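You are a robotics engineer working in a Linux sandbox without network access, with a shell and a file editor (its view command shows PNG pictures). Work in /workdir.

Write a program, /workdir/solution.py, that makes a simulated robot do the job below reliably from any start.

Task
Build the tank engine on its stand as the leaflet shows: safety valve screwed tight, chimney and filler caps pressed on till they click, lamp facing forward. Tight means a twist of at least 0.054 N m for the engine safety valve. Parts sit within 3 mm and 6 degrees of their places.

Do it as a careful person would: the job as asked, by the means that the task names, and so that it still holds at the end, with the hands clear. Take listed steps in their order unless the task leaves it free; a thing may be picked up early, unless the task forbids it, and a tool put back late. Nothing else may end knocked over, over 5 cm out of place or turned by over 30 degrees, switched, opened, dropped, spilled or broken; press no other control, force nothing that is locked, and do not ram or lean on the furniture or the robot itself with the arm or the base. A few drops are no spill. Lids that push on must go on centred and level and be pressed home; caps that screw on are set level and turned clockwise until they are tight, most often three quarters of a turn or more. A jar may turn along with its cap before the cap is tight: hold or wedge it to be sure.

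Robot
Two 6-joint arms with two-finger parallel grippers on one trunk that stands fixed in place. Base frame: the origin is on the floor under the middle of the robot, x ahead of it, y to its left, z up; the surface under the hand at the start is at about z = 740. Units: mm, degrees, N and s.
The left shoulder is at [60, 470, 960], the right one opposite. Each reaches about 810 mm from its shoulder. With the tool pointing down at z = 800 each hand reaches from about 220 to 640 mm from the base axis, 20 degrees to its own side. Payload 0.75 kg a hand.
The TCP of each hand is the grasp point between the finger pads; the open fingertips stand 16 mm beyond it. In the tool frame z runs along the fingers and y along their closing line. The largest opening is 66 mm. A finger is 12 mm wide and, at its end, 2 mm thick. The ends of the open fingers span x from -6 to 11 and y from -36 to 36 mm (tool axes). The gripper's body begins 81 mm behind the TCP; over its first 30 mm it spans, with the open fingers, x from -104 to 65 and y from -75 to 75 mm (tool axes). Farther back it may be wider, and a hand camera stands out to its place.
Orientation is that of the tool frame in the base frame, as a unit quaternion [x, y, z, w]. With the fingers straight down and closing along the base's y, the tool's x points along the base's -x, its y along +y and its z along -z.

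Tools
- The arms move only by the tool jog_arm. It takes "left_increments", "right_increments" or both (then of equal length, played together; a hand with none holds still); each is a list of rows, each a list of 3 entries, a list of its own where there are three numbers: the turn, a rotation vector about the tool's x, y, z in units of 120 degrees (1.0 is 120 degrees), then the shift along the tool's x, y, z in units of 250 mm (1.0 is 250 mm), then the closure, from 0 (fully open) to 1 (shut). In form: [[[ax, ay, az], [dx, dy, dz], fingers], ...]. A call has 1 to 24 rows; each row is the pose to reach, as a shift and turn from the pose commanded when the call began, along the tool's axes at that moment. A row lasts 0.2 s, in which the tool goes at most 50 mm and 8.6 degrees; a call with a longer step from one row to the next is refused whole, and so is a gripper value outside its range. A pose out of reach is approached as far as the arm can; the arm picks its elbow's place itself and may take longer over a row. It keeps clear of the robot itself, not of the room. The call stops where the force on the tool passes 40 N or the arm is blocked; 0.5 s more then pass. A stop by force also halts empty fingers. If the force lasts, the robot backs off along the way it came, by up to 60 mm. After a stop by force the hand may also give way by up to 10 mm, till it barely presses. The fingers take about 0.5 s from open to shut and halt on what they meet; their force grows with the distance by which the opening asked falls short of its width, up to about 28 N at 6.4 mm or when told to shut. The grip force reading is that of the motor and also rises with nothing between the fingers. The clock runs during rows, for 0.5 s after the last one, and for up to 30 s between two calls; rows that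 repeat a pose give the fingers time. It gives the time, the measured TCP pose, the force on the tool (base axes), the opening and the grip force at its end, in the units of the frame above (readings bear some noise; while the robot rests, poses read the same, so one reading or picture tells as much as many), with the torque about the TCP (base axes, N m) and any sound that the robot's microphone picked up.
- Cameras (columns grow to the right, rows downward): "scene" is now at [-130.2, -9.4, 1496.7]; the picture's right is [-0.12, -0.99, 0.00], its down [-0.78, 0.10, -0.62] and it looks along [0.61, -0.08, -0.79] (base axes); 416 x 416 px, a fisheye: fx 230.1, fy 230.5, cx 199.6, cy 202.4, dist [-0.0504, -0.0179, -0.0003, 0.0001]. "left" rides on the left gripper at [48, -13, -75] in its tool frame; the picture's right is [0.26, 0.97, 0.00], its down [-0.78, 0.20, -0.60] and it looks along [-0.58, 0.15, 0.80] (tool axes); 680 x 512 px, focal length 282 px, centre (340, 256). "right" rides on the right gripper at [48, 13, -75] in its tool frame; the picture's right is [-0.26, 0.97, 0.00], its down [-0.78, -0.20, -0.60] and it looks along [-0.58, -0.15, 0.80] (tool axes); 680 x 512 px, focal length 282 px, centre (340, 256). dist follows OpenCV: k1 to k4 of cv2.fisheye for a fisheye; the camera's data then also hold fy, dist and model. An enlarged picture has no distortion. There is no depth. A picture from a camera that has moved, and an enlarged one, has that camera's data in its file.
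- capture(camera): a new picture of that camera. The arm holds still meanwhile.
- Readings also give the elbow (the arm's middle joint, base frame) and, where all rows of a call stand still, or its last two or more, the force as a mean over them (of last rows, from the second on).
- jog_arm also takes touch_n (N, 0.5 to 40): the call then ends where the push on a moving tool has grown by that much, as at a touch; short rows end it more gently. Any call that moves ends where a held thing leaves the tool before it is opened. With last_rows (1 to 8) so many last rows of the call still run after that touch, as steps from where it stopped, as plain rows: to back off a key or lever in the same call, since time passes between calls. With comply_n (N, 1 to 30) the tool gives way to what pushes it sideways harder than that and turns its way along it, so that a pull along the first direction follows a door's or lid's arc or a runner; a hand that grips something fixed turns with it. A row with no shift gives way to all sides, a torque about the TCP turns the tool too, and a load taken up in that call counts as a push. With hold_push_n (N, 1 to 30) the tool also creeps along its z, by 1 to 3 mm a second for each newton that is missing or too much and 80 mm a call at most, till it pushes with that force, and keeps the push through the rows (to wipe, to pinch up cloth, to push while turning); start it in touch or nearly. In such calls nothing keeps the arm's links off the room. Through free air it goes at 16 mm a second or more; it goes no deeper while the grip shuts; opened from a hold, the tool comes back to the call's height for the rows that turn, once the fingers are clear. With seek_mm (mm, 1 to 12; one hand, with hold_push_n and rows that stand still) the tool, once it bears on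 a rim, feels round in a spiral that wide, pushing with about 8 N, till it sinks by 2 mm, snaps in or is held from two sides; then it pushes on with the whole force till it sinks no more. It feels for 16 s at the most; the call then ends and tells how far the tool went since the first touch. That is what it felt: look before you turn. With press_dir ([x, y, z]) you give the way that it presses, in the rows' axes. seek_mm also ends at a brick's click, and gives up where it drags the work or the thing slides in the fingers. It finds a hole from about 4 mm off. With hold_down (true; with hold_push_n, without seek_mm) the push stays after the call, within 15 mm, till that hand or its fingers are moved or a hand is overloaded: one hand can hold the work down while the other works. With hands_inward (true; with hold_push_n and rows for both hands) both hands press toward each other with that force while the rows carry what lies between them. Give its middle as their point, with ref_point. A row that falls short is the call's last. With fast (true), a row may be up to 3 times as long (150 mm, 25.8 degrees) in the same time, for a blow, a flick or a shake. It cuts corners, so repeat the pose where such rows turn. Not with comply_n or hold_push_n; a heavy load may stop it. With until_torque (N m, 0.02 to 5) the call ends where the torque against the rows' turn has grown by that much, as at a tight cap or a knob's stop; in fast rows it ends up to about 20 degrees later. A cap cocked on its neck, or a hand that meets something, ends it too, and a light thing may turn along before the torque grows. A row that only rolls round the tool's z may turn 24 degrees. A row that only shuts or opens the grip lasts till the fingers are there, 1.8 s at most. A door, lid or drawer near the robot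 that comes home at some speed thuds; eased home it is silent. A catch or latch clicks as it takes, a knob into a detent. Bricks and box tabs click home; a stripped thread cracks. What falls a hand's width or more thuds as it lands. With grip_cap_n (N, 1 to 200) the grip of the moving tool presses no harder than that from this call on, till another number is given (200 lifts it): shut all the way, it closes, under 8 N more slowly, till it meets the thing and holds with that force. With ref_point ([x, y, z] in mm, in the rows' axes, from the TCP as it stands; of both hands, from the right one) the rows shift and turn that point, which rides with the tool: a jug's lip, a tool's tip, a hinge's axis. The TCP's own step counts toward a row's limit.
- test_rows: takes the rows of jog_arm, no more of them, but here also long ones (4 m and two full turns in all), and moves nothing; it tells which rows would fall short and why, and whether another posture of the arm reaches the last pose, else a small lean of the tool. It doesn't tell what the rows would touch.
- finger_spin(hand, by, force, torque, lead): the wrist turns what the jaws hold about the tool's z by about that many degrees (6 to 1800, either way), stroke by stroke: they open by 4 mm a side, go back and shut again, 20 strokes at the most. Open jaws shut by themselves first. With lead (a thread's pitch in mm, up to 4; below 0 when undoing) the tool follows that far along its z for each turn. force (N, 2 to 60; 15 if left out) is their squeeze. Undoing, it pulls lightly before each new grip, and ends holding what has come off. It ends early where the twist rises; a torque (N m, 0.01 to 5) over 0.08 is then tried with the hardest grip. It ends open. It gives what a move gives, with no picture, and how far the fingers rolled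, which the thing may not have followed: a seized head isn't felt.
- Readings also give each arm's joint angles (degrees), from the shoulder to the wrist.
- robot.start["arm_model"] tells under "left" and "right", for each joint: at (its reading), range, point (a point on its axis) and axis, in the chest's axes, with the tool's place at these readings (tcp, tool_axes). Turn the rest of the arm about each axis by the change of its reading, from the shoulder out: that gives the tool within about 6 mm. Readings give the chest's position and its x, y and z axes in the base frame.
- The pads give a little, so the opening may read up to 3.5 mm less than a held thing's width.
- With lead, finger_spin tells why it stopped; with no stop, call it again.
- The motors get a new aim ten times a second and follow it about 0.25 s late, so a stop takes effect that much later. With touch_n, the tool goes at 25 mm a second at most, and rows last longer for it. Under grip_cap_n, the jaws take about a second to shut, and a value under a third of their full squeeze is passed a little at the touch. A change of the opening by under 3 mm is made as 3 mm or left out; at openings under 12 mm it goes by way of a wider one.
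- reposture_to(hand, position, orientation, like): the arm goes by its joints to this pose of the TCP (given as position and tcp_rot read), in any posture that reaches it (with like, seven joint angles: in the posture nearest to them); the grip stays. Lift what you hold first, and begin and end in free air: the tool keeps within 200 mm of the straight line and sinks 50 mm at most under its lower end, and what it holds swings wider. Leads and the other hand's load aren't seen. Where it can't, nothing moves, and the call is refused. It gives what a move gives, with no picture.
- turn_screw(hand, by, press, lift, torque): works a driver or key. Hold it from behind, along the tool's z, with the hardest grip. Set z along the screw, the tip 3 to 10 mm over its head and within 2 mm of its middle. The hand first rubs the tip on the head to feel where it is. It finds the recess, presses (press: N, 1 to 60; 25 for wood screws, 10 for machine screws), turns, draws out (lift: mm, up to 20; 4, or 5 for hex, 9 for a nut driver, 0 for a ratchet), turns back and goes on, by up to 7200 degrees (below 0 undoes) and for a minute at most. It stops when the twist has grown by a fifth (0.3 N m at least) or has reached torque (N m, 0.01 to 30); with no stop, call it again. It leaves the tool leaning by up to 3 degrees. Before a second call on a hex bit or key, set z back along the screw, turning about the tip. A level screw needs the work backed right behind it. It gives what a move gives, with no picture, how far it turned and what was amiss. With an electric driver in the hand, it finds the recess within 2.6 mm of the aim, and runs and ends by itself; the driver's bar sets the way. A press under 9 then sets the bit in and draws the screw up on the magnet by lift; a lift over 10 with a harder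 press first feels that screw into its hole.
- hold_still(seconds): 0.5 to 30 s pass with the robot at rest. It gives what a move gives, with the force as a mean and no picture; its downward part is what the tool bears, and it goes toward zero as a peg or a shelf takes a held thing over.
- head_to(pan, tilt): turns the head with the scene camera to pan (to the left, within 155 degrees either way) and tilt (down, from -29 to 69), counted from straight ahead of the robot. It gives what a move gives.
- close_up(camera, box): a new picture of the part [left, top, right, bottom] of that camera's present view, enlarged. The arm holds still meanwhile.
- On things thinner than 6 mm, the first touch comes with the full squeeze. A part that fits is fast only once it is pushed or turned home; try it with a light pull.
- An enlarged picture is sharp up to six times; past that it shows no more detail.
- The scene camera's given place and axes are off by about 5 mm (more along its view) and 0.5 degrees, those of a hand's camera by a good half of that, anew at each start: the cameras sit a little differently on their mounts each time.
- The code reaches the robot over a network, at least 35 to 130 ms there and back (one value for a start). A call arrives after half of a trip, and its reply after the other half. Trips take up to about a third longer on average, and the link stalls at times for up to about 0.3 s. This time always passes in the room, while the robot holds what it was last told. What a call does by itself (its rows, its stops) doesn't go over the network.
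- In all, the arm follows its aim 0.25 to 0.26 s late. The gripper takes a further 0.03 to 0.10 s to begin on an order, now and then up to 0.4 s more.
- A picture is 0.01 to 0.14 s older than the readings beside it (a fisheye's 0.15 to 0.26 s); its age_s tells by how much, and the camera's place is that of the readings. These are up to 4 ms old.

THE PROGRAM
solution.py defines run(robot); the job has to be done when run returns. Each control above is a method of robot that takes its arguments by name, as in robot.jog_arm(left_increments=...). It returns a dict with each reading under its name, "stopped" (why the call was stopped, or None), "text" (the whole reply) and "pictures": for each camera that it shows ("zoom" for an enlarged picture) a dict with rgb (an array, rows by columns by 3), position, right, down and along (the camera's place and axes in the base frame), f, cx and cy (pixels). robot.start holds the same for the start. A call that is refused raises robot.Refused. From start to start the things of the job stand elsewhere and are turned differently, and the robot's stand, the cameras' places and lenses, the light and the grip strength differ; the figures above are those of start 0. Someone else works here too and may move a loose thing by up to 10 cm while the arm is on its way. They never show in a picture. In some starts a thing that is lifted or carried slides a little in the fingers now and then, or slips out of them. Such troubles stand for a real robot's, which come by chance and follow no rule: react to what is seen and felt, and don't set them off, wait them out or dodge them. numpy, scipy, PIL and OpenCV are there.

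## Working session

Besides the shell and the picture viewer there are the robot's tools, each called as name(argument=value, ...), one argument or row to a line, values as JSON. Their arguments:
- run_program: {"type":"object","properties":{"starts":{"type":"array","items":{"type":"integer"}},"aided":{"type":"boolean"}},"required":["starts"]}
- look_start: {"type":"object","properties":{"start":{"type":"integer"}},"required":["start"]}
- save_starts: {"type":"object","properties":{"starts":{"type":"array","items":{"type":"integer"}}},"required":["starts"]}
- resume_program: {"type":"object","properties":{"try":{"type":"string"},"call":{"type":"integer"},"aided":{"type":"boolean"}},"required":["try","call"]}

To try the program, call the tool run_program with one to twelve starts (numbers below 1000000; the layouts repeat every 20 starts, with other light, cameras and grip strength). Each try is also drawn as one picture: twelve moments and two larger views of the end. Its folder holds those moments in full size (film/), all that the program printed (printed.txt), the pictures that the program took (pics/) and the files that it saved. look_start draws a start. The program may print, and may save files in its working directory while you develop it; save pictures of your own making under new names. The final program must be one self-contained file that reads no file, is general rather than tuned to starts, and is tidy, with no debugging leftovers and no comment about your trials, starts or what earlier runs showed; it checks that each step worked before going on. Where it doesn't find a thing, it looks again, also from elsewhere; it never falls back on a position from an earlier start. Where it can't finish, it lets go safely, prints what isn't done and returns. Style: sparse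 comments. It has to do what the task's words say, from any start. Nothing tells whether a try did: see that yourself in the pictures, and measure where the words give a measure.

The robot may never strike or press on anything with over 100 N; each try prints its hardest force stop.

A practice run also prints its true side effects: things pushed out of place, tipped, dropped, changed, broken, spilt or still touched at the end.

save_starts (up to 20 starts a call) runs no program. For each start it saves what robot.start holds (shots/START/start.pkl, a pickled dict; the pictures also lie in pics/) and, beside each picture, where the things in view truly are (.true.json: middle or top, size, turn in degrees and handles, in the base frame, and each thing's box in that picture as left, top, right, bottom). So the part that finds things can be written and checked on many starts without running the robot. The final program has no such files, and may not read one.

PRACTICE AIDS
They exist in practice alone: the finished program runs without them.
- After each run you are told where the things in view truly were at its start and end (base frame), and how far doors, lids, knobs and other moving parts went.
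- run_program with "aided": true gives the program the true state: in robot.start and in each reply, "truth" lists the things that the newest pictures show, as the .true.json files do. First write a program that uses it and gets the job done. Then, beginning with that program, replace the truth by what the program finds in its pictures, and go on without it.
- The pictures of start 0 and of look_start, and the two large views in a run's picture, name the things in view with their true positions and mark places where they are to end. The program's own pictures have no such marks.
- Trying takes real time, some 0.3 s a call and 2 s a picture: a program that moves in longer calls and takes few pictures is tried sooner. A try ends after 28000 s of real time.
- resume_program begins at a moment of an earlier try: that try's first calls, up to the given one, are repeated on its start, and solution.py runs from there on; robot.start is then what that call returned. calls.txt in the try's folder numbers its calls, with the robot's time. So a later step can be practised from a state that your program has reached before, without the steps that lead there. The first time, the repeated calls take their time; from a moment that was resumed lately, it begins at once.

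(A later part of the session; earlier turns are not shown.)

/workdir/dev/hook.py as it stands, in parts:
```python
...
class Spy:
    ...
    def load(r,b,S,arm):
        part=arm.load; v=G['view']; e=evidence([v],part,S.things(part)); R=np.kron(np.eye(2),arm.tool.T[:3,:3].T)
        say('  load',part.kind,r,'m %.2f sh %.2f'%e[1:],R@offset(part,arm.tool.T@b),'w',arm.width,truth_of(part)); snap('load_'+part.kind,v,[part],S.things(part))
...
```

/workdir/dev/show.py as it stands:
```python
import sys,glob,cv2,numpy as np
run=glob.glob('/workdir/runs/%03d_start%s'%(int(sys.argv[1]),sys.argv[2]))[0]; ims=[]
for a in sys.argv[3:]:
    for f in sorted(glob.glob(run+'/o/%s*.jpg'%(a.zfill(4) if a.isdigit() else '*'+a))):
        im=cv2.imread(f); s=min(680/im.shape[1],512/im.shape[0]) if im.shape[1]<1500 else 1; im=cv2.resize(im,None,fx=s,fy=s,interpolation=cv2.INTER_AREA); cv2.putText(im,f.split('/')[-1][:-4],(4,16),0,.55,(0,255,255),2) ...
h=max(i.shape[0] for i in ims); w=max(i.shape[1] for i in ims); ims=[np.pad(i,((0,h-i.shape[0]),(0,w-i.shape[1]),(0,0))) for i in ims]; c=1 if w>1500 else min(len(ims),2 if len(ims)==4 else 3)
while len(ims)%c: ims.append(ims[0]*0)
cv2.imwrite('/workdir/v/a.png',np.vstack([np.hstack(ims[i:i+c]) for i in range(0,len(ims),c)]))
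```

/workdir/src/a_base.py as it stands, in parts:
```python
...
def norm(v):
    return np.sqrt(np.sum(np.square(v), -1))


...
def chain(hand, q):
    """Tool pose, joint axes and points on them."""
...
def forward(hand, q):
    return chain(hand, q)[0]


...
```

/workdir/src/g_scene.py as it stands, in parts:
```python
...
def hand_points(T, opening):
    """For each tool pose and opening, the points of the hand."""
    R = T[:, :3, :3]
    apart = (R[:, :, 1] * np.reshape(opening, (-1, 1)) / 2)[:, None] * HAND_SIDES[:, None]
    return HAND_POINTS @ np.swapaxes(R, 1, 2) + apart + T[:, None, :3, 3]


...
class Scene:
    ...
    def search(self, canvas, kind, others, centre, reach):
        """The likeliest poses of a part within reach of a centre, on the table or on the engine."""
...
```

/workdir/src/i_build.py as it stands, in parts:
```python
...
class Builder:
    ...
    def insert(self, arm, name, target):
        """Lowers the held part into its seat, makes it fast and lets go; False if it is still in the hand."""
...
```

```bash
cd /workdir; cat src/c_models.py; python3 dev/show.py 29 7 183 196 
```

```text
from b_shape import *


# ---------------------------------------------------------------- the kit: x forward, y left, z up from a part's foot

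WOOD, BOARD, SLATE, PAPER, YELLOW, GREEN, BLACK, RED, BLUE, BRASS, COPPER, STEEL, WHITE, CREAM, SPOKES, COAL, DIM = range(17)
SIDES = (1, -1)
FOOTPLATE_PINS = [(111.0, 0), (88.0, 0), (70.0, 0), (47.0, 0), (-42.0, 0), (91.0, 36.0), (75.0, 36.0), (-77.5, 0)] + [
    (x, s * y) for s in SIDES for x, y in ((33.0, 34.5), (-32.0, 34.5), (-77.5, 35.0), (-110.5, 18.0))]


def holes(radius, *places):
    return [(lathe([(radius, -0.1), (radius, 0)], (x, y, 0), sides=16), DIM) for x, y in places]


def bench():
    pieces = [(box(-380.0, 380.0, -110.0, 200.0, -9.0, 0), BOARD), (box(-140.0, 140.0, -42.0, 42.0, 0, 8.0), SLATE),
              (lathe([(10.0, 0), (10.0, 8.8)], (90.0, -80.0, 0)), WOOD)]
    for s in SIDES:
        pieces += [(box(-112.0, 112.0, s * 23.0, s * 28.7, 8.0, 16.0), STEEL),
                   (box(s * 112.0, s * 124.0, -15.0, 15.0, 8.0, 33.8) + [2, 0, 0], WOOD)]
        for x, way in ((45.0, 1), (45.0, -1), (-45.0, 1), (-45.0, -1)):
            wedge = [(x + way * 6.8, 16.0), (x + way * 21.0, 16.0), (x + way * 21.0, 24.0), (x + way * 17.8, 24.0)]
            pieces.append((prism(wedge, s * 22.8, s * 28.9), YELLOW))
    for x in (230.0, 315.0):
        for y in (119.0, 171.0):
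            pieces.append((box(x - 21.0, x + 21.0, y - 3.0, y + 3.0, 0, 3.0), WOOD))
            for s in SIDES:
                wedge = [(x + s * 6.8, 3.0), (x + s * 21.0, 3.0), (x + s * 21.0, 11.1), (x + s * 17.8, 11.1)]
                pieces.append((prism(wedge, y - 3.0, y + 3.0), WOOD))
    return pieces


def table():
    return [(box(-625, 625, -560, 240, -39, -9), WOOD)]


def leaflet():
    return [(prism([(0, 0), (150, 274), (210, 0)], -210.5, 210.5), PAPER)]


def wheelset():
    pieces = [(lathe([(3.5, -20.0), (3.5, 20.0)], axis="y", sides=12), STEEL)]
    for s in SIDES:
        pieces += [(lathe([(21.0, s * 20.0), (21.0, s * 21.3)], axis="y", sides=36), STEEL),
                   (lathe([(19.0, s * 21.3), (19.0, s * 28.4)], axis="y", sides=36), STEEL),
                   (lathe([(15.9, s * 28.4), (15.9, s * 28.4 + s / 5)], axis="y"), SPOKES)]
    return pieces


def chassis():
    pieces = [(box(36.0, 120.0, -46.0, 46.0, -2.8, 0), BLACK), (box(-120.0, -26.0, -46.0, 46.0, -2.8, 0), BLACK)]
    for s in SIDES:
        y = s * 16.0, s * 19.0
        pieces += [(box(-26.0, 36.0, s * 16.0, s * 46.0, -2.8, 0), BLACK),
                   (box(s * 116.0, s * 120.0, -45.0, 45.0, -27.0, -2.8), RED),
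                   (lathe([(3.9, s * 120.0), (3.9, s * 127.0)], (0, 0, -15.0), "x", 12), BLACK),
                   (lathe([(9.0, s * 127.0), (9.0, s * 128.5)], (0, 0, -15.0), "x", 20), STEEL),
                   (box(-51, 47, *y, -22.5, -2.8), BLACK), (box(-43, 39, *y, -35, -22.5), BLACK),
                   (lathe([(8.5, 72.2), (8.5, 99.7)], (0, s * 32.0, -17.0), "x", 16), GREEN)]
        pieces += [(prism([(slot, -2.8), (e * 116.0, -2.8), (e * 116.0, -24), (e * 71, -35.0), (slot, -35.0)], *y), BLACK)
                   for e, slot in ((1, 47), (-1, -51))]
    return pieces + [(lathe([(2.5, 0), (2.5, 5.3), (1.4, 7.1)], (x, y, 0), sides=12), STEEL) for x, y in FOOTPLATE_PINS]


def toolbox():
    return [(box(-15.0, 15.0, -7.5, 7.5, 0, 15.6), RED), (box(-15.5, 15.5, -8.0, 8.0, 15.6, 17.6), BLACK)] + holes(3.2, (8, 0), (-8, 0))


def tank():
    badge = lathe([(1, -10.7), (1, 10.7)], axis="y", sides=20) * [9.7, 1, 6.0] + [0, 0, 14.8]
    return [(box(-52.5, 52.5, -10.5, 10.5, 0, 29.0), GREEN), (badge, RED),
            (lathe([(3.85, 29.0), (3.85, 34.4), (3.1, 36.0)], (40.0, 0, 0), sides=16), BRASS)] + holes(3.2, (32.5, 0), (-32.5, 0))


def lamp():
    return [(lathe([(7.0, 0), (7.0, 19.0)], sides=20), WHITE), (lathe([(7.0, 19.0), (4.0, 22.0)], sides=20), WHITE),
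            (lathe([(4.0, 22.0), (4.0, 25.0)], sides=16), WHITE),
            (lathe([(5.0, 4.8), (5.0, 8.0)], (0, 0, 13.0), "x", 20), BRASS),
            (lathe([(3.7, 8.0), (2.2, 8.8), (0, 9.2)], (0, 0, 13.0), "x", 12), BRASS)] + holes(3.2, (0, 0))


def smokebox():
    return [(box(-17.5, 17.5, -18.0, 18.0, 0, 8.0), BLACK), (box(-17.5, 17.5, -16.0, 16.0, 8.0, 20), BLACK),
            (lathe([(24.0, -18.0), (24.0, 18.0)], (0, 0, 36.0), "x", 36), BLACK),
            (lathe([(19.7, 18.0), (19.7, 19.8), (8, 22.2)], (0, 0, 36.0), "x"), BLACK),
            (box(21, 23.2, -1.0, 1.0, 36.0, 45.0), STEEL),
            (lathe([(12.0, 55), (12.0, 61.0)], sides=24), BLACK),
            (lathe([(4.8, 61.0), (4.8, 69.2), (3.8, 71.0)], sides=16), COPPER)]


def boiler():
    pieces = [(lathe([(21.0, -57.0), (21.0, 57.0)], (0, 0, 36.0), "x", 36), GREEN),
              (box(36.0, 52.0, -15.0, 15.0, 0, 22), BLACK), (box(-56.9, -33.0, -15.0, 15.0, 0, 22), BLACK),
              (lathe([(11.0, 52), (11.0, 58.0)], (37.0, 0, 0), sides=24), GREEN),
              (lathe([(4.0, 58.0), (4.0, 65.2), (2.9, 67.0)], (37.0, 0, 0), sides=16), COPPER),
              (lathe([(13.0, 51), (13.0, 58.0)], (3.0, 0, 0), sides=24), GREEN),
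              (lathe([(6.5, 58.0), (6.5, 65.2), (5.4, 67.0)], (3.0, 0, 0), sides=16), COPPER),
              (lathe([(8.0, 55), (8.0, 65.5)], (-33.0, 0, 0), sides=20), COPPER)]
    return pieces + [(lathe([(21.3, x - 1.6), (21.3, x + 1.6)], (0, 0, 36.0), "x", 36), BRASS)
                     for x in (-54.5, -16.5, 19.5, 54.5)]


def valve():
    return [(lathe([(2.9, -6.8), (3.5, -6.0), (3.5, 0)], sides=16), BRASS),
            (lathe([(8.66, 0), (8.66, 5.0)], sides=6), BRASS),
            (lathe([(6.5, 5.0), (8.0, 7.0), (8.0, 21.0), (6.7, 22.2)], sides=24), BRASS),
            (lathe([(5.5, 22.2), (5.5, 23.8)], sides=16), STEEL)]


def sand_dome():
    return [(lathe([(10.95, 0), (10.95, 0.8), (10.4, 3.0)]), GREEN),
            (lathe([(10.4, 3.0), (10.4, 13.0), (9.65, 15.6), (7.4, 18.1), (4.0, 19.7)]), GREEN),
            (lathe([(4.0, 19.7), (4.0, 21.7), (0, 22.6)], sides=16), BRASS)] + holes(4.7, (0, 0))


def steam_dome():
    return [(lathe([(13.4, 0), (13.4, 0.5), (12.45, 3.0)]), BRASS),
            (lathe([(12.45, 3.0), (12.45, 17.0), (11.85, 21.0), (9.2, 24.2), (4.7, 26.3), (0, 27.0)]), BRASS)] + holes(7.2, (0, 0))


def bunker():
    return [(box(-9.25, 9.25, -30.0, 30.0, 0, 36.0), GREEN), (box(-8, 8, -29, 29, 36.0, 39.5), COAL)] + holes(3.2, (0, 18), (0, -18))


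def gas_tank():
    return [(lathe([(12.0, 0), (12.75, 0.8), (12.75, 38.0), (8.5, 43.0)]), BLUE),
            (lathe([(2.8, 43.0), (2.8, 48.9)], sides=12), BLUE)] + holes(3.2, (0, 0))


def cab():
    pieces = []
    for s in SIDES:
        y = s * 41.5, s * 44.0
        pieces += [(box(s * 20.0, s * 22.5, -44.0, 44.0, 0, 84.0), GREEN), (box(-20.0, 20.0, *y, 0, 41.8), GREEN),
                   (box(-20.0, 20.0, *y, 76.0, 84.0), GREEN), (box(-20.0, 20.0, s * 28.0, s * 41.5, 0, 5.2), BLACK),
                   (box(-14.5, 14.5, s * 41.5, s * 45.0, 41.8, 42.8), BRASS),
                   (box(s * 19.9, s * 20.0, -41.5, 41.5, 0, 80), DIM), (box(-20.0, 20.0, s * 41.4, s * 41.5, 0, 41.8), DIM)]
        for e in SIDES:
            pieces += [(box(e * 14.5, e * 20.0, *y, 41.8, 76.0), GREEN),
                       (lathe([(10.1, s * 19.6), (10.1, s * 22.9)], (0, e * 27.0, 66.0), "x", 20), BRASS)]
    return pieces


def roof():
    arch = [(y, 6.2 + 1.3 + 7.2 * (1 - (y / 48.0) ** 2)) for y in np.linspace(-48.0, 48.0, 11)]
    return [(prism(arch + [(-48.0, 6.2), (48.0, 6.2)], -26.5, 26.5, "x"), CREAM),
            (box(-8.9, 8.9, -8.9, 8.9, 14, 24.8), BLACK), (box(-18, 18, -40, 40, 0, 6.2), BLACK)]


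def cap():
    return [(lathe([(7.5, 0), (7.5, 10.4), (6.5, 12.2)], sides=24), BRASS),
            (lathe([(6.5, 12.2), (6.5, 12.2 + 1 / 8)], sides=24), BRASS)] + holes(4.6, (0, 0))


def chimney():
    return [(lathe([(12.0, 0), (12.0, 0.7), (7.75, 6.6)]), BLACK), (lathe([(7.75, 6.6), (7.75, 37.8)], sides=24), BLACK),
            (lathe([(7.75, 37.8), (10.8, 42.6), (10.8, 45.5)]), COPPER), (lathe([(8.95, 45.5), (8.95, 48.0)]), COPPER)]


def finger():
    """The finger on the tool's +y side, shut."""
    blade = np.vstack([box(-2.2, 7.8, 0.05, 1.45, 17.0, 17.0), box(-23.8, 20.1, 6.0, 29.5, -45.5, -45.5)])
    base = [(-23.8, -45.5), (20.1, -45.5), (19.0, -57.5), (19.0, -80), (-6.1, -80), (-25.1, -53.5)]
    return [(blade, BLACK), (lathe([(8.8, 6.7), (8.8, 25.3)], (18.5, 0, -49.8), "y", 24), BLACK),
            (prism(base, 6.3, 25.3), BLACK)]


def palm():
    return [(box(-27, 37, -77.5, 77.5, -108, -77), BLACK), (box(35, 72, -30, 30, -100, -63.5), BLACK),
            (prism([(-25, -108), (-25, -135), (-68, -147), (-108, -128), (-98, -102)], -28, 28), BLACK),
            (box(-34, 34, -34, 34, -235, -108), BLACK)]


def shroud():
    """More than all that a hand may hide."""
    return [(np.vstack([box(-20, 25, -50, 50, 30, 30), box(-45, 85, -95, 95, -150, -60)]), BLACK),
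            (box(-130, 50, -50, 50, -250, -80), BLACK)]


def limb():
    return [(lathe([(50, -45), (50, LINK + 45)], sides=8), BLACK)]


MODELS = {"wheelset": wheelset, "chassis": chassis, "toolbox": toolbox, "tank": tank, "lamp": lamp,
          "smokebox": smokebox, "boiler": boiler, "valve": valve, "sand dome": sand_dome, "steam dome": steam_dome,
          "bunker": bunker, "gas tank": gas_tank, "cab": cab, "roof": roof, "cap": cap, "chimney": chimney,
          "bench": bench, "table": table, "leaflet": leaflet, "finger": finger, "palm": palm,
          "shroud": shroud, "limb": limb}
SHAPES = {kind: Shape(model(), 0 if kind == "finger" else 0.15) for kind, model in MODELS.items()}
SHAPES["board"], SHAPES["fixtures"] = Shape(bench()[:1]), Shape(bench()[1:])
SHAPES["other finger"] = Shape([(corners * [1, -1, 1], paint) for corners, paint in finger()])

# Large and telling parts come first: what they explain can't be taken for a small one.
KIT = {"chassis": 1, "cab": 1, "boiler": 1, "tank": 2, "roof": 1, "smokebox": 1, "bunker": 1, "gas tank": 1, "wheelset": 2,
       "chimney": 1, "steam dome": 1, "toolbox": 1, "sand dome": 1, "valve": 1, "lamp": 1, "cap": 2}
WEIGHTS = {"chassis": 0.68, "boiler": 0.4, "smokebox": 0.3, "wheelset": 0.14, "cab": 0.15, "tank": 0.1, "bunker": 0.1, "gas tank": 0.08}
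ROUND = ("gas tank", "chimney", "steam dome", "sand dome", "valve", "cap")
TWO_WAY = ("toolbox", "bunker", "cab", "roof")
```

View /workdir/v/a.png

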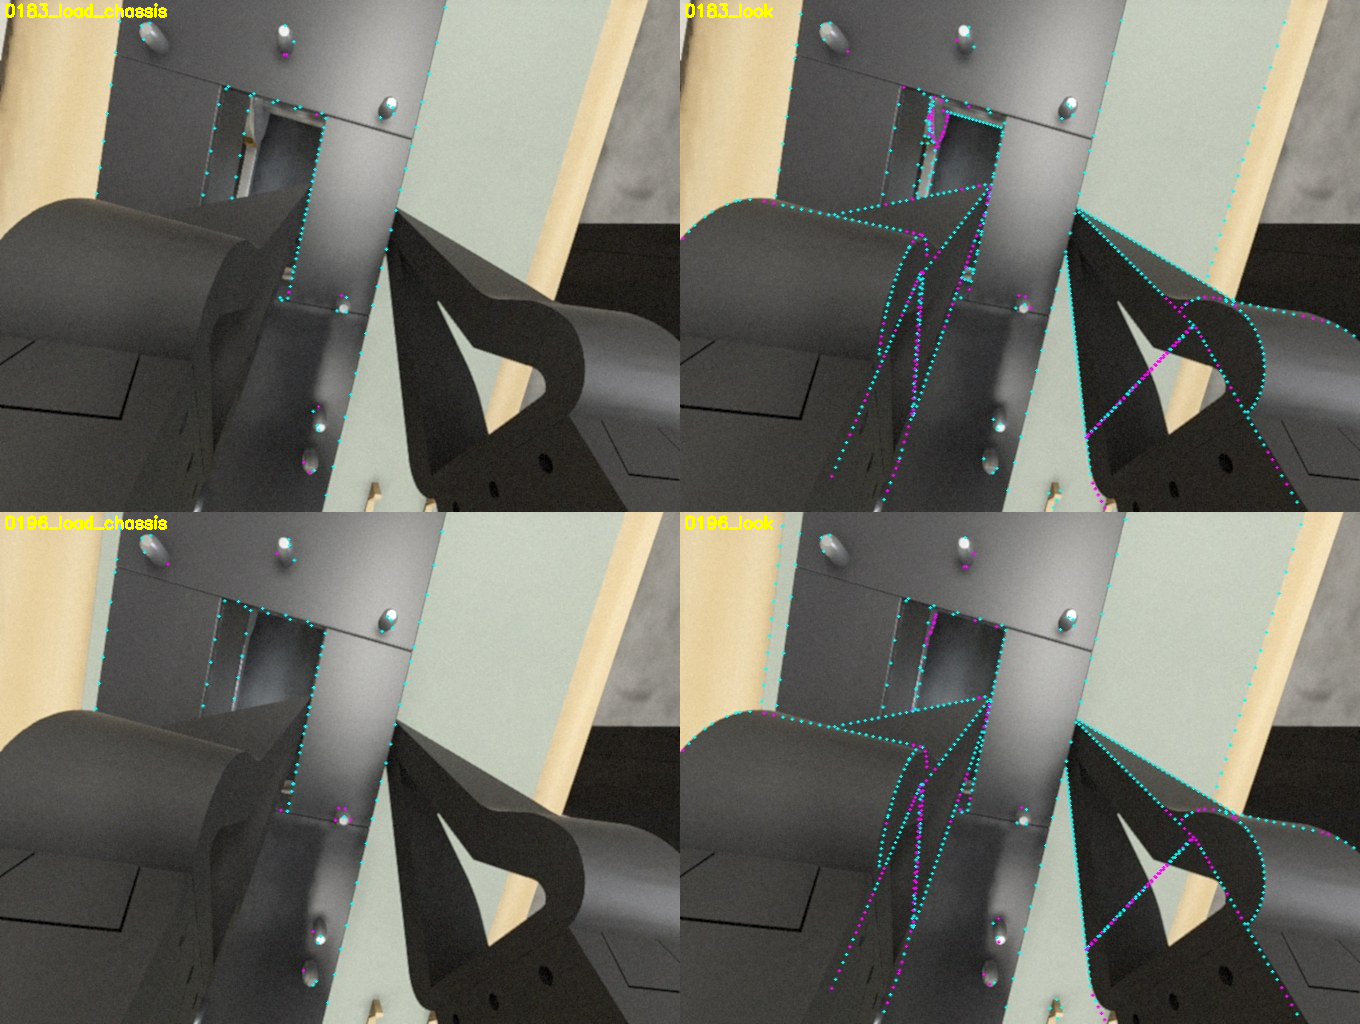

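```bash
cd /workdir; for s in 0 2 3 5 7 8 9 11 13 14 17; do echo == $s; grep -A40 "FITTED rear" runs/029_start$s/trace.txt >/dev/null; awk '/SEATED (front|rear) wheelset/{print} /FITTED rear/{f=1} f&&/load chassis/{l=$0} f&&/settle \[\[.*\], \[/{print l; print} f&&/creep/&&l{print} /SEATED chassis/{print; exit}' runs/029_start$s/trace.txt | sed -e 's/load chassis.*truth-me/load/' -e 's/ cpu.*//' -e 's/hd.*truth-me/ tm/' -e 's/ m 0\...//' | cut -c1-120 | head -12; done
```

```text
== 0
158 236s SEATED front wheelset [0.5, -0.0, 0.2] [-0.1, 0.1, -0.0]  tm [-8.9, 1.9, 0.8] t7 y90.0
186 269s SEATED rear wheelset [-0.5, 0.3, 0.3] [-0.0, -0.2, -0.1]  tm [-8.1, 2.9, 0.6] t39 y-90.0
197 288s   load [-8.5, 1.8, 0.7] t0 y-90.0
203 298s    settle [[0.0, -0.5, -1.4], [0.2, -0.3, -1.1]] calls 6
209 304s     creep [0.4, -0.6, 0.4] [0.1, 0.1, -0.3] F 4
215 310s SEATED chassis [-0.6, -0.5, -0.2] [0.0, -0.0, -0.3]  tm [-9.0, 3.0, 1.1] t0 y-90.0
== 2
108 139s SEATED front wheelset [-0.4, 0.3, 0.9] [-0.3, -0.1, -0.0]  tm [10.4, 5.7, -0.8] t15 y90.0
139 176s SEATED rear wheelset [1.0, -0.6, 0.6] [-0.1, 0.2, 0.2]  tm [9.5, 5.3, -0.5] t28 y90.0
150 195s   load [10.9, 4.9, 0.3] t0 y-89.0
158 207s    settle [[-0.8, -0.3, -1.1], [-0.4, -0.1, -1.2]] calls 8
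162 211s     creep [3.1, -2.1, 27.4] [-0.9, -1.3, -0.2] F 8
165 214s   load [10.5, 5.6, -0.1] t2 y-89.0
173 227s    settle [[0.2, -0.2, 0.7], [0.2, -0.2, 1.2]] calls 8
180 234s     creep [0.0, -0.0, 0.0] [0.1, -0.2, 0.1] F 2
186 245s SEATED chassis [-0.5, -0.2, -0.1] [-0.1, 0.1, 0.1]  tm [10.7, 5.5, 0.1] t0 y-89.0
== 3
138 193s SEATED front wheelset [0.2, -0.4, 0.2] [-0.1, -0.1, 0.1]  tm [-2.5, 2.5, 0.1] t33 y90.0
187 265s SEATED rear wheelset [0.0, 0.1, 0.3] [-0.1, -0.3, 0.0]  tm [-1.7, 2.7, -0.0] t12 y-90.0
209 300s     creep [1.7, -1.4, 0.9] [-0.3, -0.7, -0.0] F 9
218 316s     creep [-0.4, -0.2, -1.0] [-0.1, -0.2, -0.1] F 4
223 324s   load [-2.0, 2.6, 0.1] t1 y-90.0
229 333s    settle [[0.5, -0.1, 0.7], [0.5, -0.1, 0.4]] calls 6
236 340s     creep [1.0, 0.2, -0.0] [-0.1, -0.1, 0.3] F 3
243 351s SEATED chassis [0.5, -1.0, -0.2] [-0.2, 0.1, 0.3]  tm [-2.2, 2.2, 0.4] t0 y-90.0
== 5
155 274s SEATED front wheelset [-0.3, 0.3, 0.3] [-0.2, 0.1, 0.2]  tm [1.8, -2.2, -0.2] t15 y-90.0
182 308s SEATED rear wheelset [0.3, 0.1, 0.7] [-0.2, 0.4, 0.1]  tm [1.5, -2.7, -0.5] t12 y-90.0
193 326s   load [1.6, -2.5, -0.1] t0 y-90.0
201 337s    settle [[-0.1, -0.0, 1.1], [-0.4, -0.2, 1.1]] calls 8
206 342s     creep [1.8, -0.5, 19.4] [-1.0, -0.7, 0.7] F 15
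211 347s   load [1.2, -2.6, 0.2] t0 y-90.0
217 356s    settle [[0.1, -0.1, 0.3], [0.0, -0.2, 0.2]] calls 6
223 361s     creep [-0.4, -0.5, 0.9] [-0.2, -0.2, -0.1] F 3
226 365s SEATED chassis [0.6, 0.4, 0.1] [0.3, 0.2, -0.1]  tm [1.2, -2.0, 0.0] t0 y-90.0
== 7
147 214s SEATED front wheelset [0.7, 0.3, 1.1] [-0.2, 0.4, -0.2]  tm [5.1, 4.6, -0.8] t48 y-90.0
172 248s SEATED rear wheelset [0.7, 0.1, 0.4] [-0.0, 0.1, -0.4]  tm [5.0, 3.7, -0.1] t29 y90.0
183 266s   load [6.0, 4.7, 1.1] t0 y-89.0
191 278s    settle [[1.0, -1.3, 3.5], [1.2, -1.2, 4.0]] calls 8
193 280s     creep [2.2, -0.9, 27.9] [-0.4, -0.6, 0.1] F 5
196 283s   load [5.6, 4.5, 0.4] t2 y-90.0
200 289s    settle [[-0.5, 0.2, -0.9], [-0.3, 0.3, -1.0]] calls 4
203 292s     creep [1.0, -2.8, 27.5] [-1.0, -0.6, -0.3] F 8
225 324s     creep [0.8, -2.9, 0.2] [-0.7, -0.7, 0.2] F 3
== 8
109 128s SEATED front wheelset [0.3, 0.2, 0.8] [-0.2, -0.5, 0.1]  tm [-0.1, -8.8, -1.7] t9 y-90.0
140 161s SEATED rear wheelset [-0.3, -0.2, 0.9] [-0.1, 0.3, -0.2]  tm [-0.4, -9.2, -1.7] t19 y-90.0
152 180s   load [-0.4, -8.5, -0.6] t0 y-90.0
160 192s    settle [[-0.9, 1.4, -0.7], [-0.8, 1.5, -0.3]] calls 8
163 195s     creep [3.0, 1.7, 27.6] [1.0, -0.5, -0.1] F 7
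166 198s   load [-0.6, -7.5, -1.2] t2 y-90.0
174 209s    settle [[-0.0, -0.8, 0.8], [-0.2, -0.9, 0.9]] calls 8
181 216s     creep [-0.5, 0.4, 0.3] [0.4, -0.0, 0.3] F 4
187 226s SEATED chassis [-0.7, -0.1, -0.3] [-0.1, 0.1, 0.3]  tm [-0.3, -7.8, -0.6] t0 y-90.0
== 9
176 289s SEATED front wheelset [-0.3, 0.3, 0.4] [-0.2, 0.3, -0.2]  tm [-6.1, 3.9, 0.8] t41 y-90.0
225 350s SEATED rear wheelset [0.2, -0.2, 0.2] [-0.0, -0.3, -0.0]  tm [-5.4, 4.4, 0.9] t78 y-90.0
240 374s   load [-4.4, 4.3, 1.6] t0 y-90.0
246 383s    settle [[0.2, -0.3, -1.0], [0.2, -0.3, -0.8]] calls 6
248 385s     creep [1.4, 1.8, 30.7] [0.7, -0.3, -0.3] F 4
267 414s     creep [-0.2, -0.1, -0.7] [-0.1, 0.1, -0.0] F 9
272 421s   load [-5.0, 4.2, 1.1] t0 y-90.0
278 430s    settle [[-0.1, -0.1, 1.4], [-0.2, -0.2, 1.4]] calls 6
283 434s     creep [1.0, 5.1, 18.2] [1.4, -1.2, 0.8] F 16
== 11
99 128s SEATED front wheelset [0.8, -0.2, 0.8] [-0.3, -0.1, -0.0]  tm [-1.4, 1.0, -0.6] t48 y90.0
125 162s SEATED rear wheelset [0.0, 0.4, 0.4] [-0.2, 0.3, 0.0]  tm [-1.3, 0.8, -0.2] t14 y90.0
136 180s   load [-1.4, 1.4, 0.0] t0 y-90.0
142 188s    settle [[0.6, 0.1, -0.7], [0.4, -0.0, -0.9]] calls 6
149 195s     creep [0.1, 0.2, -0.6] [-0.0, -0.1, 0.5] F 4
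156 206s SEATED chassis [-0.2, -0.1, -0.2] [0.0, -0.2, 0.5]  tm [-1.4, 1.5, 0.3] t0 y-90.0
== 13
241 448s SEATED front wheelset [-0.1, 0.5, -0.1] [-0.1, 0.5, -0.1]  tm [9.7, -0.8, -0.8] t35 y90.0
266 481s SEATED rear wheelset [0.3, 0.4, 0.3] [0.0, -0.2, -0.1]  tm [9.1, -1.2, -1.2] t32 y-90.0
279 503s   load [9.4, -0.7, -0.5] t1 y-90.0
283 509s    settle [[0.3, 0.3, -1.4], [-0.1, 0.1, -1.4]] calls 4
288 514s     creep [1.9, -1.0, 20.1] [-0.7, -0.8, 0.5] F 12
293 519s   load [9.0, -0.7, -1.3] t1 y-90.0
299 528s    settle [[0.7, 0.1, 0.2], [0.6, 0.1, 0.1]] calls 6
306 535s     creep [0.3, 0.5, 0.5] [-0.2, -0.5, -0.5] F 5
311 541s SEATED chassis [0.4, 0.3, -0.2] [-0.0, -0.1, -0.5]  tm [8.8, -0.4, -0.8] t0 y-90.0
== 14
178 258s SEATED front wheelset [0.0, -0.2, -0.0] [0.0, 0.1, -0.1]  tm [-8.7, 1.3, 0.7] t11 y90.0
207 296s SEATED rear wheelset [-0.4, 0.2, 0.9] [0.5, 0.2, -0.2]  tm [-8.4, 0.7, -0.2] t62 y-90.0
232 340s   load [-8.7, 1.5, 0.0] t0 y-90.0
240 352s    settle [[0.3, -0.2, -1.5], [0.1, -0.3, -1.2]] calls 8
247 358s     creep [-0.2, 0.4, 0.1] [0.5, -0.1, -0.0] F 2
252 364s SEATED chassis [-0.0, 0.1, -0.3] [0.2, -0.1, -0.1]  tm [-8.4, 1.4, 0.9] t0 y-90.0
== 17
163 260s SEATED front wheelset [0.6, 0.4, 0.1] [-0.2, -0.2, -0.1]  tm [-6.1, -1.2, 1.1] t118 y90.0
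215 326s SEATED rear wheelset [0.7, 0.2, 0.4] [-0.1, -0.2, 0.1]  tm [-5.6, -1.4, 0.7] t50 y90.0
228 349s   load [-6.1, -1.6, 0.7] t0 y-90.0
236 360s    settle [[1.5, 1.0, 2.8], [1.2, 0.9, 2.8]] calls 8
242 366s     creep [0.1, -0.3, -0.4] [-0.0, 0.1, -0.2] F 2
247 372s SEATED chassis [-0.3, -0.0, -0.1] [-0.2, 0.1, -0.3]  tm [-5.9, -1.0, 1.2] t0 y-90.0
```

```bash
cd /workdir; python3 - <<'E'
import pickle,re,glob
for s,ns in ((5,(94,381,675)),(9,(111,138)),(13,(142,)),(17,(87,)),(11,(406,))):
    L=pickle.load(open('runs/029_start%d/log.pkl'%s,'rb')); T=dict([x for x in L if isinstance(x,list) and x and isinstance(x[0],tuple)][0])
    for n in ns: print(s,n,[l[:330] for l in T[n].split('\n') if 'reach' in l or 'elbow' in l])
E
sed -n 372,384p runs/029_start11/trace.txt | cut -c1-170
```

```text
5 94 ['left_elbow: [79.9, 257.1, 1178.9]', "left hand out of reach, approached as far as the arm can: row 15 (row 15: the arm would meet the robot's body; short by 28.0 mm and 1.0 degrees)", 'right_elbow: [49.1, -467.1, 1266.1]']
5 381 ['left_elbow: [113.0, 230.9, 1143.1]', "left hand out of reach, approached as far as the arm can: row 11 (row 11: the arm would meet the robot's body; short by 8.0 mm and 0.0 degrees)", 'right_elbow: [46.1, -466.1, 1265.9]']
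5 675 ['left_elbow: [109.0, 261.9, 1179.1]', "left hand out of reach, approached as far as the arm can: row 13 (row 13: the arm would meet the robot's body; short by 40.0 mm and 1.0 degrees)", 'right_elbow: [50.9, -468.2, 1266.0]']
9 111 ['left_elbow: [47.1, 467.1, 1265.9]', 'right_elbow: [124.0, -263.9, 1177.2]', "right hand out of reach, approached as far as the arm can: row 15 (row 15: the arm would meet the robot's body; short by 33.0 mm and 0.0 degrees)"]
9 138 ['left_elbow: [47.1, 467.1, 1265.9]', 'right_elbow: [122.9, -211.0, 1109.1]', "right hand out of reach, approached as far as the arm can: row 13 (row 13: the arm would meet the robot's body; short by 29.0 mm and 0.0 degrees)"]
13 142 ['left_elbow: [46.8, 467.1, 1266.1]', 'right_elbow: [126.1, -205.0, 1098.1]', "right hand out of reach, approached as far as the arm can: row 9 (row 9: the arm would meet the robot's body; short by 5.0 mm and 4.0 degrees)"]
17 87 ['left_elbow: [48.9, 466.9, 1266.0]', 'right_elbow: [132.9, -219.9, 1120.1]', "right hand out of reach, approached as far as the arm can: row 15 (row 15: the arm would meet the robot's body; short by 4.0 mm and 0.0 degrees)"]
11 406 ['left_elbow: [49.9, 467.0, 1266.1]', 'right_elbow: [222.9, -286.0, 1142.0]']
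398 547s     follow None [-0.3, -0.5, -1.6] q3 110 F 6
399 551s     follow None [-0.8, -0.0, -0.8] q3 101 F 9
400 551s    look right [1.6, 0.1, 0.8, -0.2, 0.3, 0.2]
401 551s   exam valve True m 0.70 sh 1.00 [0.7, -1.9, -0.7, -4.0, -0.3, -0.5] up 0.06 riv [] truth-me [-1.6, 1.7, 0.2] t90 y-3.0
402 552s     follow None [-0.3, -0.3, -0.8] q3 99 F 8
403 554s     follow None [-0.3, 0.0, 0.4] q3 99 F 6
403 554s    settle [[0.4, -0.0, -0.2]] calls 2
405 556s     creep [2.1, 2.3, 5.7] [0.8, -0.6, -0.2] F 28
406 557s    ! jog_arm ['stopped in row 1 (right hand): the force on the tool passed its limit at 40 N (the readings are from after the stop); the commanded pose is now th
406 557s >>> safety valve: the right arm stopped: stopped in row 1 (right hand): the force on the tool passed its limit at 40 N (the readings are from after the stop); th
408 559s  plan valve right cost 9.12 final tilts 26 60 w 16.00 0.5s
410 566s     follow None [-0.2, -0.3, -1.5] q3 89 F 10
412 566s   exam valve True m 0.72 sh 1.00 [-1.2, -1.5, 0.1, 2.8, -0.5, 0.3] up 0.02 riv [] truth-me [-1.3, 1.2, 0.1] t90 y-3.0
```

View /workdir/runs/029_start5/film.png

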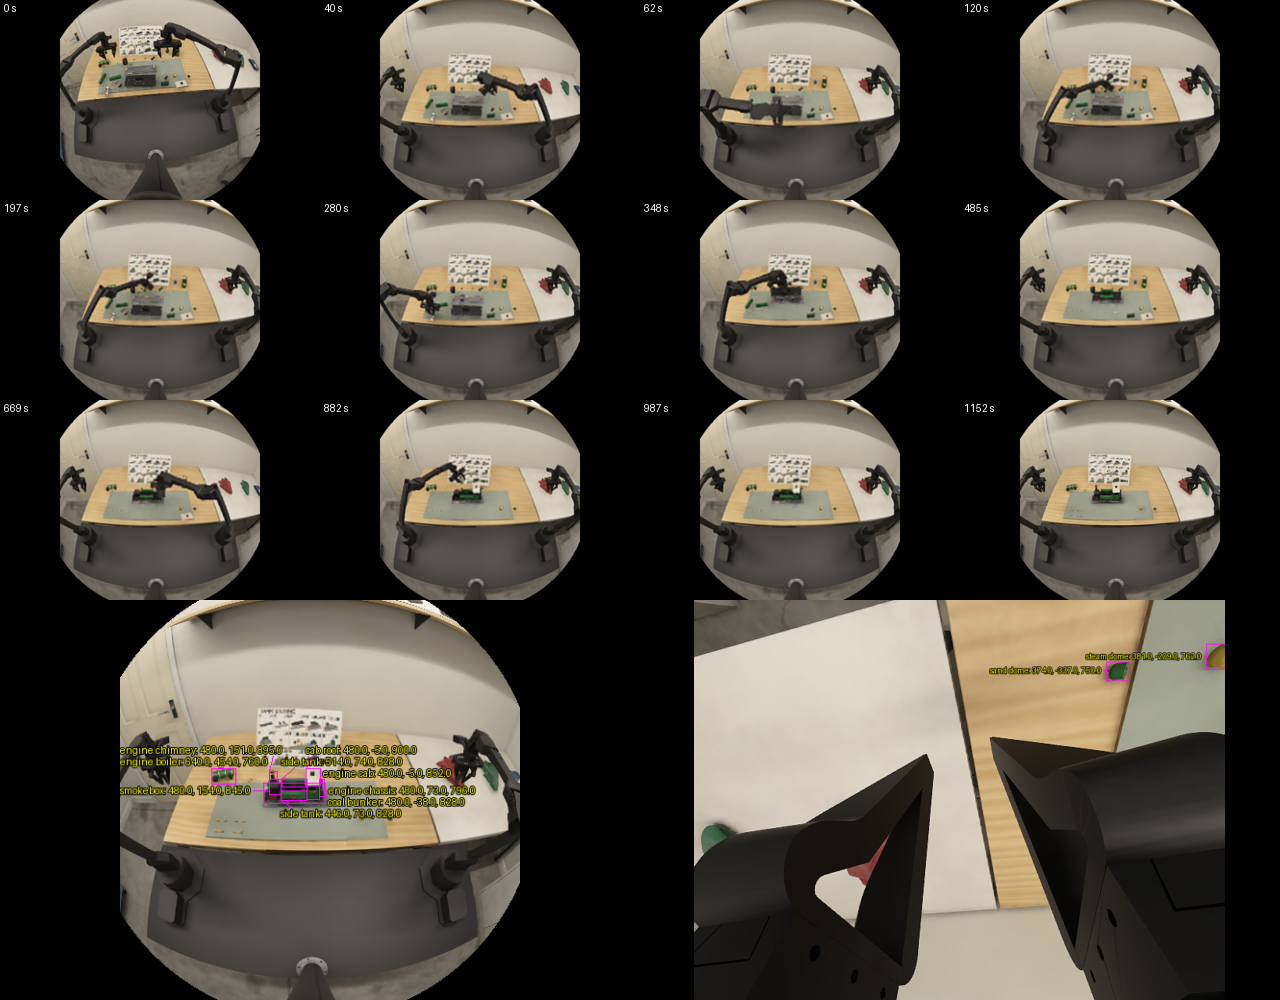

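```bash
cd /workdir; cat > dev/body.py <<'E'
import sys,glob,pickle,re
sys.path.insert(0,'/workdir/src')
from g_scene import *
ok=[];bad=[]
for d in sorted(glob.glob('/workdir/runs/029_start*')):
    L=pickle.load(open(d+'/log.pkl','rb')); T=[x for x in L if isinstance(x,list) and x and isinstance(x[0],tuple)][0]
    for n,t in T:
        for h in HANDS:
            m=re.search(h+'_joint angles: (.*)',t)
            if not m: continue
            q=np.array(eval(m[1]))[[0,1,3,4,5,6]]*MIRROR[h]; Tl,ax,P=chain(h,q)
            pts=hand_points(Tl[None],66)[0]; k=pts[:,0].argmin()
            r=(d[-2:],n,h,P[2].round(),P[4].round(),Tl[:3,3].round(),pts[k].round(),q.round())
            if re.search(h+' hand out of reach',t): bad.append(r)
            elif abs(P[4][1])<330: ok.append(r)
for r in bad[::3]: print('BAD',*r)
ok.sort(key=lambda r:r[4][0]); last=None
for r in ok[:400]:
    if last is None or norm(r[4]-last)>12 and (r[4][0]<215): print(*r); last=r[4]
E
python3 dev/body.py | head -60
```

```text
BAD 13 142 right [ 126. -205. 1098.] [192.  59. 973.] [287. 151. 822.] [128. 120. 873.] [ 76.  52.  63. -38.  35. -84.]
BAD 13 171 right [ 126. -205. 1097.] [192.  60. 973.] [289. 150. 823.] [129. 121. 873.] [ 76.  52.  62. -38.  35. -84.]
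BAD 17 87 right [ 133. -220. 1120.] [206.  31. 973.] [287.  37. 790.] [136.   8. 862.] [ 74.  47.  72. -28.  55. -90.]
BAD t5 94 left [  80.  257. 1179.] [100.  47. 966.] [244.  43. 828.] [ 51.  13. 966.] [ -85.   33.  102.   60.   56. -125.]
BAD t5 120 left [  81.  258. 1180.] [101.  48. 967.] [244.  44. 828.] [ 52.  14. 968.] [ -84.   33.  102.   59.   56. -125.]
BAD t5 381 left [ 113.  231. 1143.] [167. -13. 975.] [327. -15. 856.] [118.  21. 969.] [-78.  42.  82.  63.  61.  66.]
BAD t5 390 left [ 113.  232. 1145.] [167. -11. 977.] [325.  -9. 854.] [119. -45. 971.] [-77.  42.  82.  62.  62.  69.]
BAD t5 399 left [ 113.  231. 1143.] [167. -13. 976.] [325. -10. 854.] [118. -46. 970.] [-78.  42.  82.  62.  62.  69.]
BAD t9 114 right [ 125. -264. 1177.] [193. -46. 982.] [ 294. -116.  825.] [134. -51. 992.] [ 73.  34.  97. -39.  68. -59.]
BAD t9 141 right [ 122. -211. 1110.] [186.  54. 983.] [294.  -0. 824.] [128.  40. 993.] [ 76.  49.  66. -37.  78. -71.]
t5 98 left [  78.  272. 1193.] [ 98.  49. 993.] [241.  52. 853.] [ 49.  16. 992.] [ -85.   29.  102.   56.   60. -118.]
t5 51 left [  76.  359. 1245.] [ 116.   85. 1130.] [224. 101. 963.] [  64.  113. 1141.] [-82.  10. 102.  36.  72. -10.]
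t3 57 left [ 100.  263. 1181.] [ 157.  -31. 1158.] [240.   2. 979.] [ 110.  -65. 1169.] [-79.  32.  62.  26.  91. -74.]
t5 676 left [ 106.  274. 1190.] [ 161.   44. 1005.] [315.   1. 885.] [104.  28. 996.] [-77.  30.  98.  72.  47.  73.]
t5 382 left [ 111.  236. 1150.] [165. -12. 991.] [324. -10. 870.] [116. -46. 985.] [-78.  40.  82.  61.  63.  71.]
13 149 right [ 116. -209. 1109.] [173.  63. 996.] [267. 138. 837.] [111.  87. 882.] [  78.   50.   62.  -34.   43. -104.]
t9 139 right [ 121. -215. 1117.] [186.  53. 998.] [294.  -4. 840.] [ 128.   40. 1008.] [ 76.  48.  65. -37.  80. -73.]
13 172 right [ 124. -208. 1105.] [190.  60. 989.] [285. 143. 834.] [126. 116. 887.] [ 76.  50.  62. -35.  39. -89.]
t5 678 left [ 122.  261. 1174.] [190.  32. 992.] [320.   3. 843.] [135.  11. 996.] [-73.  34.  93.  56.  44.  -9.]
13 143 right [ 125. -210. 1107.] [192.  58. 991.] [285. 143. 836.] [126. 114. 890.] [ 76.  50.  63. -34.  38. -90.]
t9 112 right [ 121. -275. 1188.] [ 192.  -47. 1006.] [ 292. -120.  849.] [ 133.  -52. 1016.] [ 73.  31.  97. -38.  72. -61.]
t2 52 left [  97.  375. 1248.] [ 199.  117. 1133.] [322. 110. 975.] [ 148.  148. 1136.] [-68.   8. 104.  42.  57.  -5.]
t0 465 left [ 133.  226. 1130.] [200.   5. 939.] [346. -31. 808.] [143. -15. 935.] [ -73.   45.   84.   68.   45. -106.]
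17 898 right [ 127. -293. 1200.] [202. -93. 989.] [282. -81. 806.] [ 156.  -62. 1009.] [ 69.  27. 108. -34.  38.  94.]
17 88 right [ 131. -226. 1130.] [205.  30. 992.] [285.  29. 809.] [135.   2. 883.] [ 74.  45.  72. -27.  59. -92.]
17 901 right [ 136. -279. 1187.] [211. -92. 964.] [288. -84. 780.] [165. -60. 985.] [ 68.  31. 107. -35.  36.  94.]
t0 468 right [ 142. -218. 1112.] [214.   7. 928.] [371. -31. 811.] [160. -16. 923.] [ 72.  49.  79. -62.  66. -63.]
t0 474 right [ 145. -207. 1092.] [214.   7. 894.] [370. -31. 776.] [160. -17. 889.] [ 72.  53.  78. -63.  64. -60.]
```

```bash
cd /workdir; cat >> dev/body.py <<'E'
print('----')
def pts(r): return hand_points(forward(r[2],r[7])[None],66)[0]
PB=[pts(r) for r in bad]; ok=[r for r in ok if r[4][0]<330]; PO=[pts(r) for r in ok]
for X0 in range(130,290,15):
    f=lambda p: np.min(np.r_[p[p[:,0]<X0,2],2000]); b=np.array([f(p) for p in PB]); o=np.sort([f(p) for p in PO])
    print(X0,'bad',b[::3].round(),'ok',o[:8].round())
E
python3 dev/body.py | sed -n '/----/,$p'
```

```text
----
130 bad [ 872.  878. 2000.  837.  842.  959.  966.  961. 2000. 2000.] ok [859. 859. 859. 859. 866. 866. 866. 866.]
145 bad [850. 854. 861. 824. 830. 947. 961. 947. 857. 863.] ok [841. 841. 842. 842. 848. 849. 849. 850.]
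160 bad [841. 846. 845. 820. 820. 846. 944. 845. 845. 851.] ok [841. 841. 841. 841. 842. 842. 848. 849.]
175 bad [835. 840. 845. 820. 820. 842. 844. 839. 844. 851.] ok [841. 841. 841. 841. 842. 842. 848. 849.]
190 bad [835. 840. 845. 820. 820. 838. 838. 838. 840. 847.] ok [823. 823. 830. 832. 834. 834. 835. 835.]
205 bad [835. 840. 845. 820. 820. 838. 838. 838. 840. 847.] ok [759. 760. 768. 768. 777. 777. 791. 794.]
220 bad [835. 840. 845. 820. 820. 838. 838. 838. 840. 847.] ok [755. 757. 764. 764. 769. 769. 769. 774.]
235 bad [835. 840. 845. 820. 820. 838. 838. 838. 840. 847.] ok [746. 746. 749. 751. 752. 752. 754. 758.]
250 bad [833. 838. 823. 811. 812. 838. 838. 838. 832. 842.] ok [742. 746. 746. 747. 747. 747. 747. 748.]
265 bad [814. 822. 804. 811. 809. 838. 838. 838. 821. 832.] ok [741. 746. 746. 746. 746. 746. 746. 746.]
280 bad [805. 813. 790. 811. 809. 838. 838. 838. 811. 822.] ok [741. 745. 746. 746. 746. 746. 746. 746.]
```

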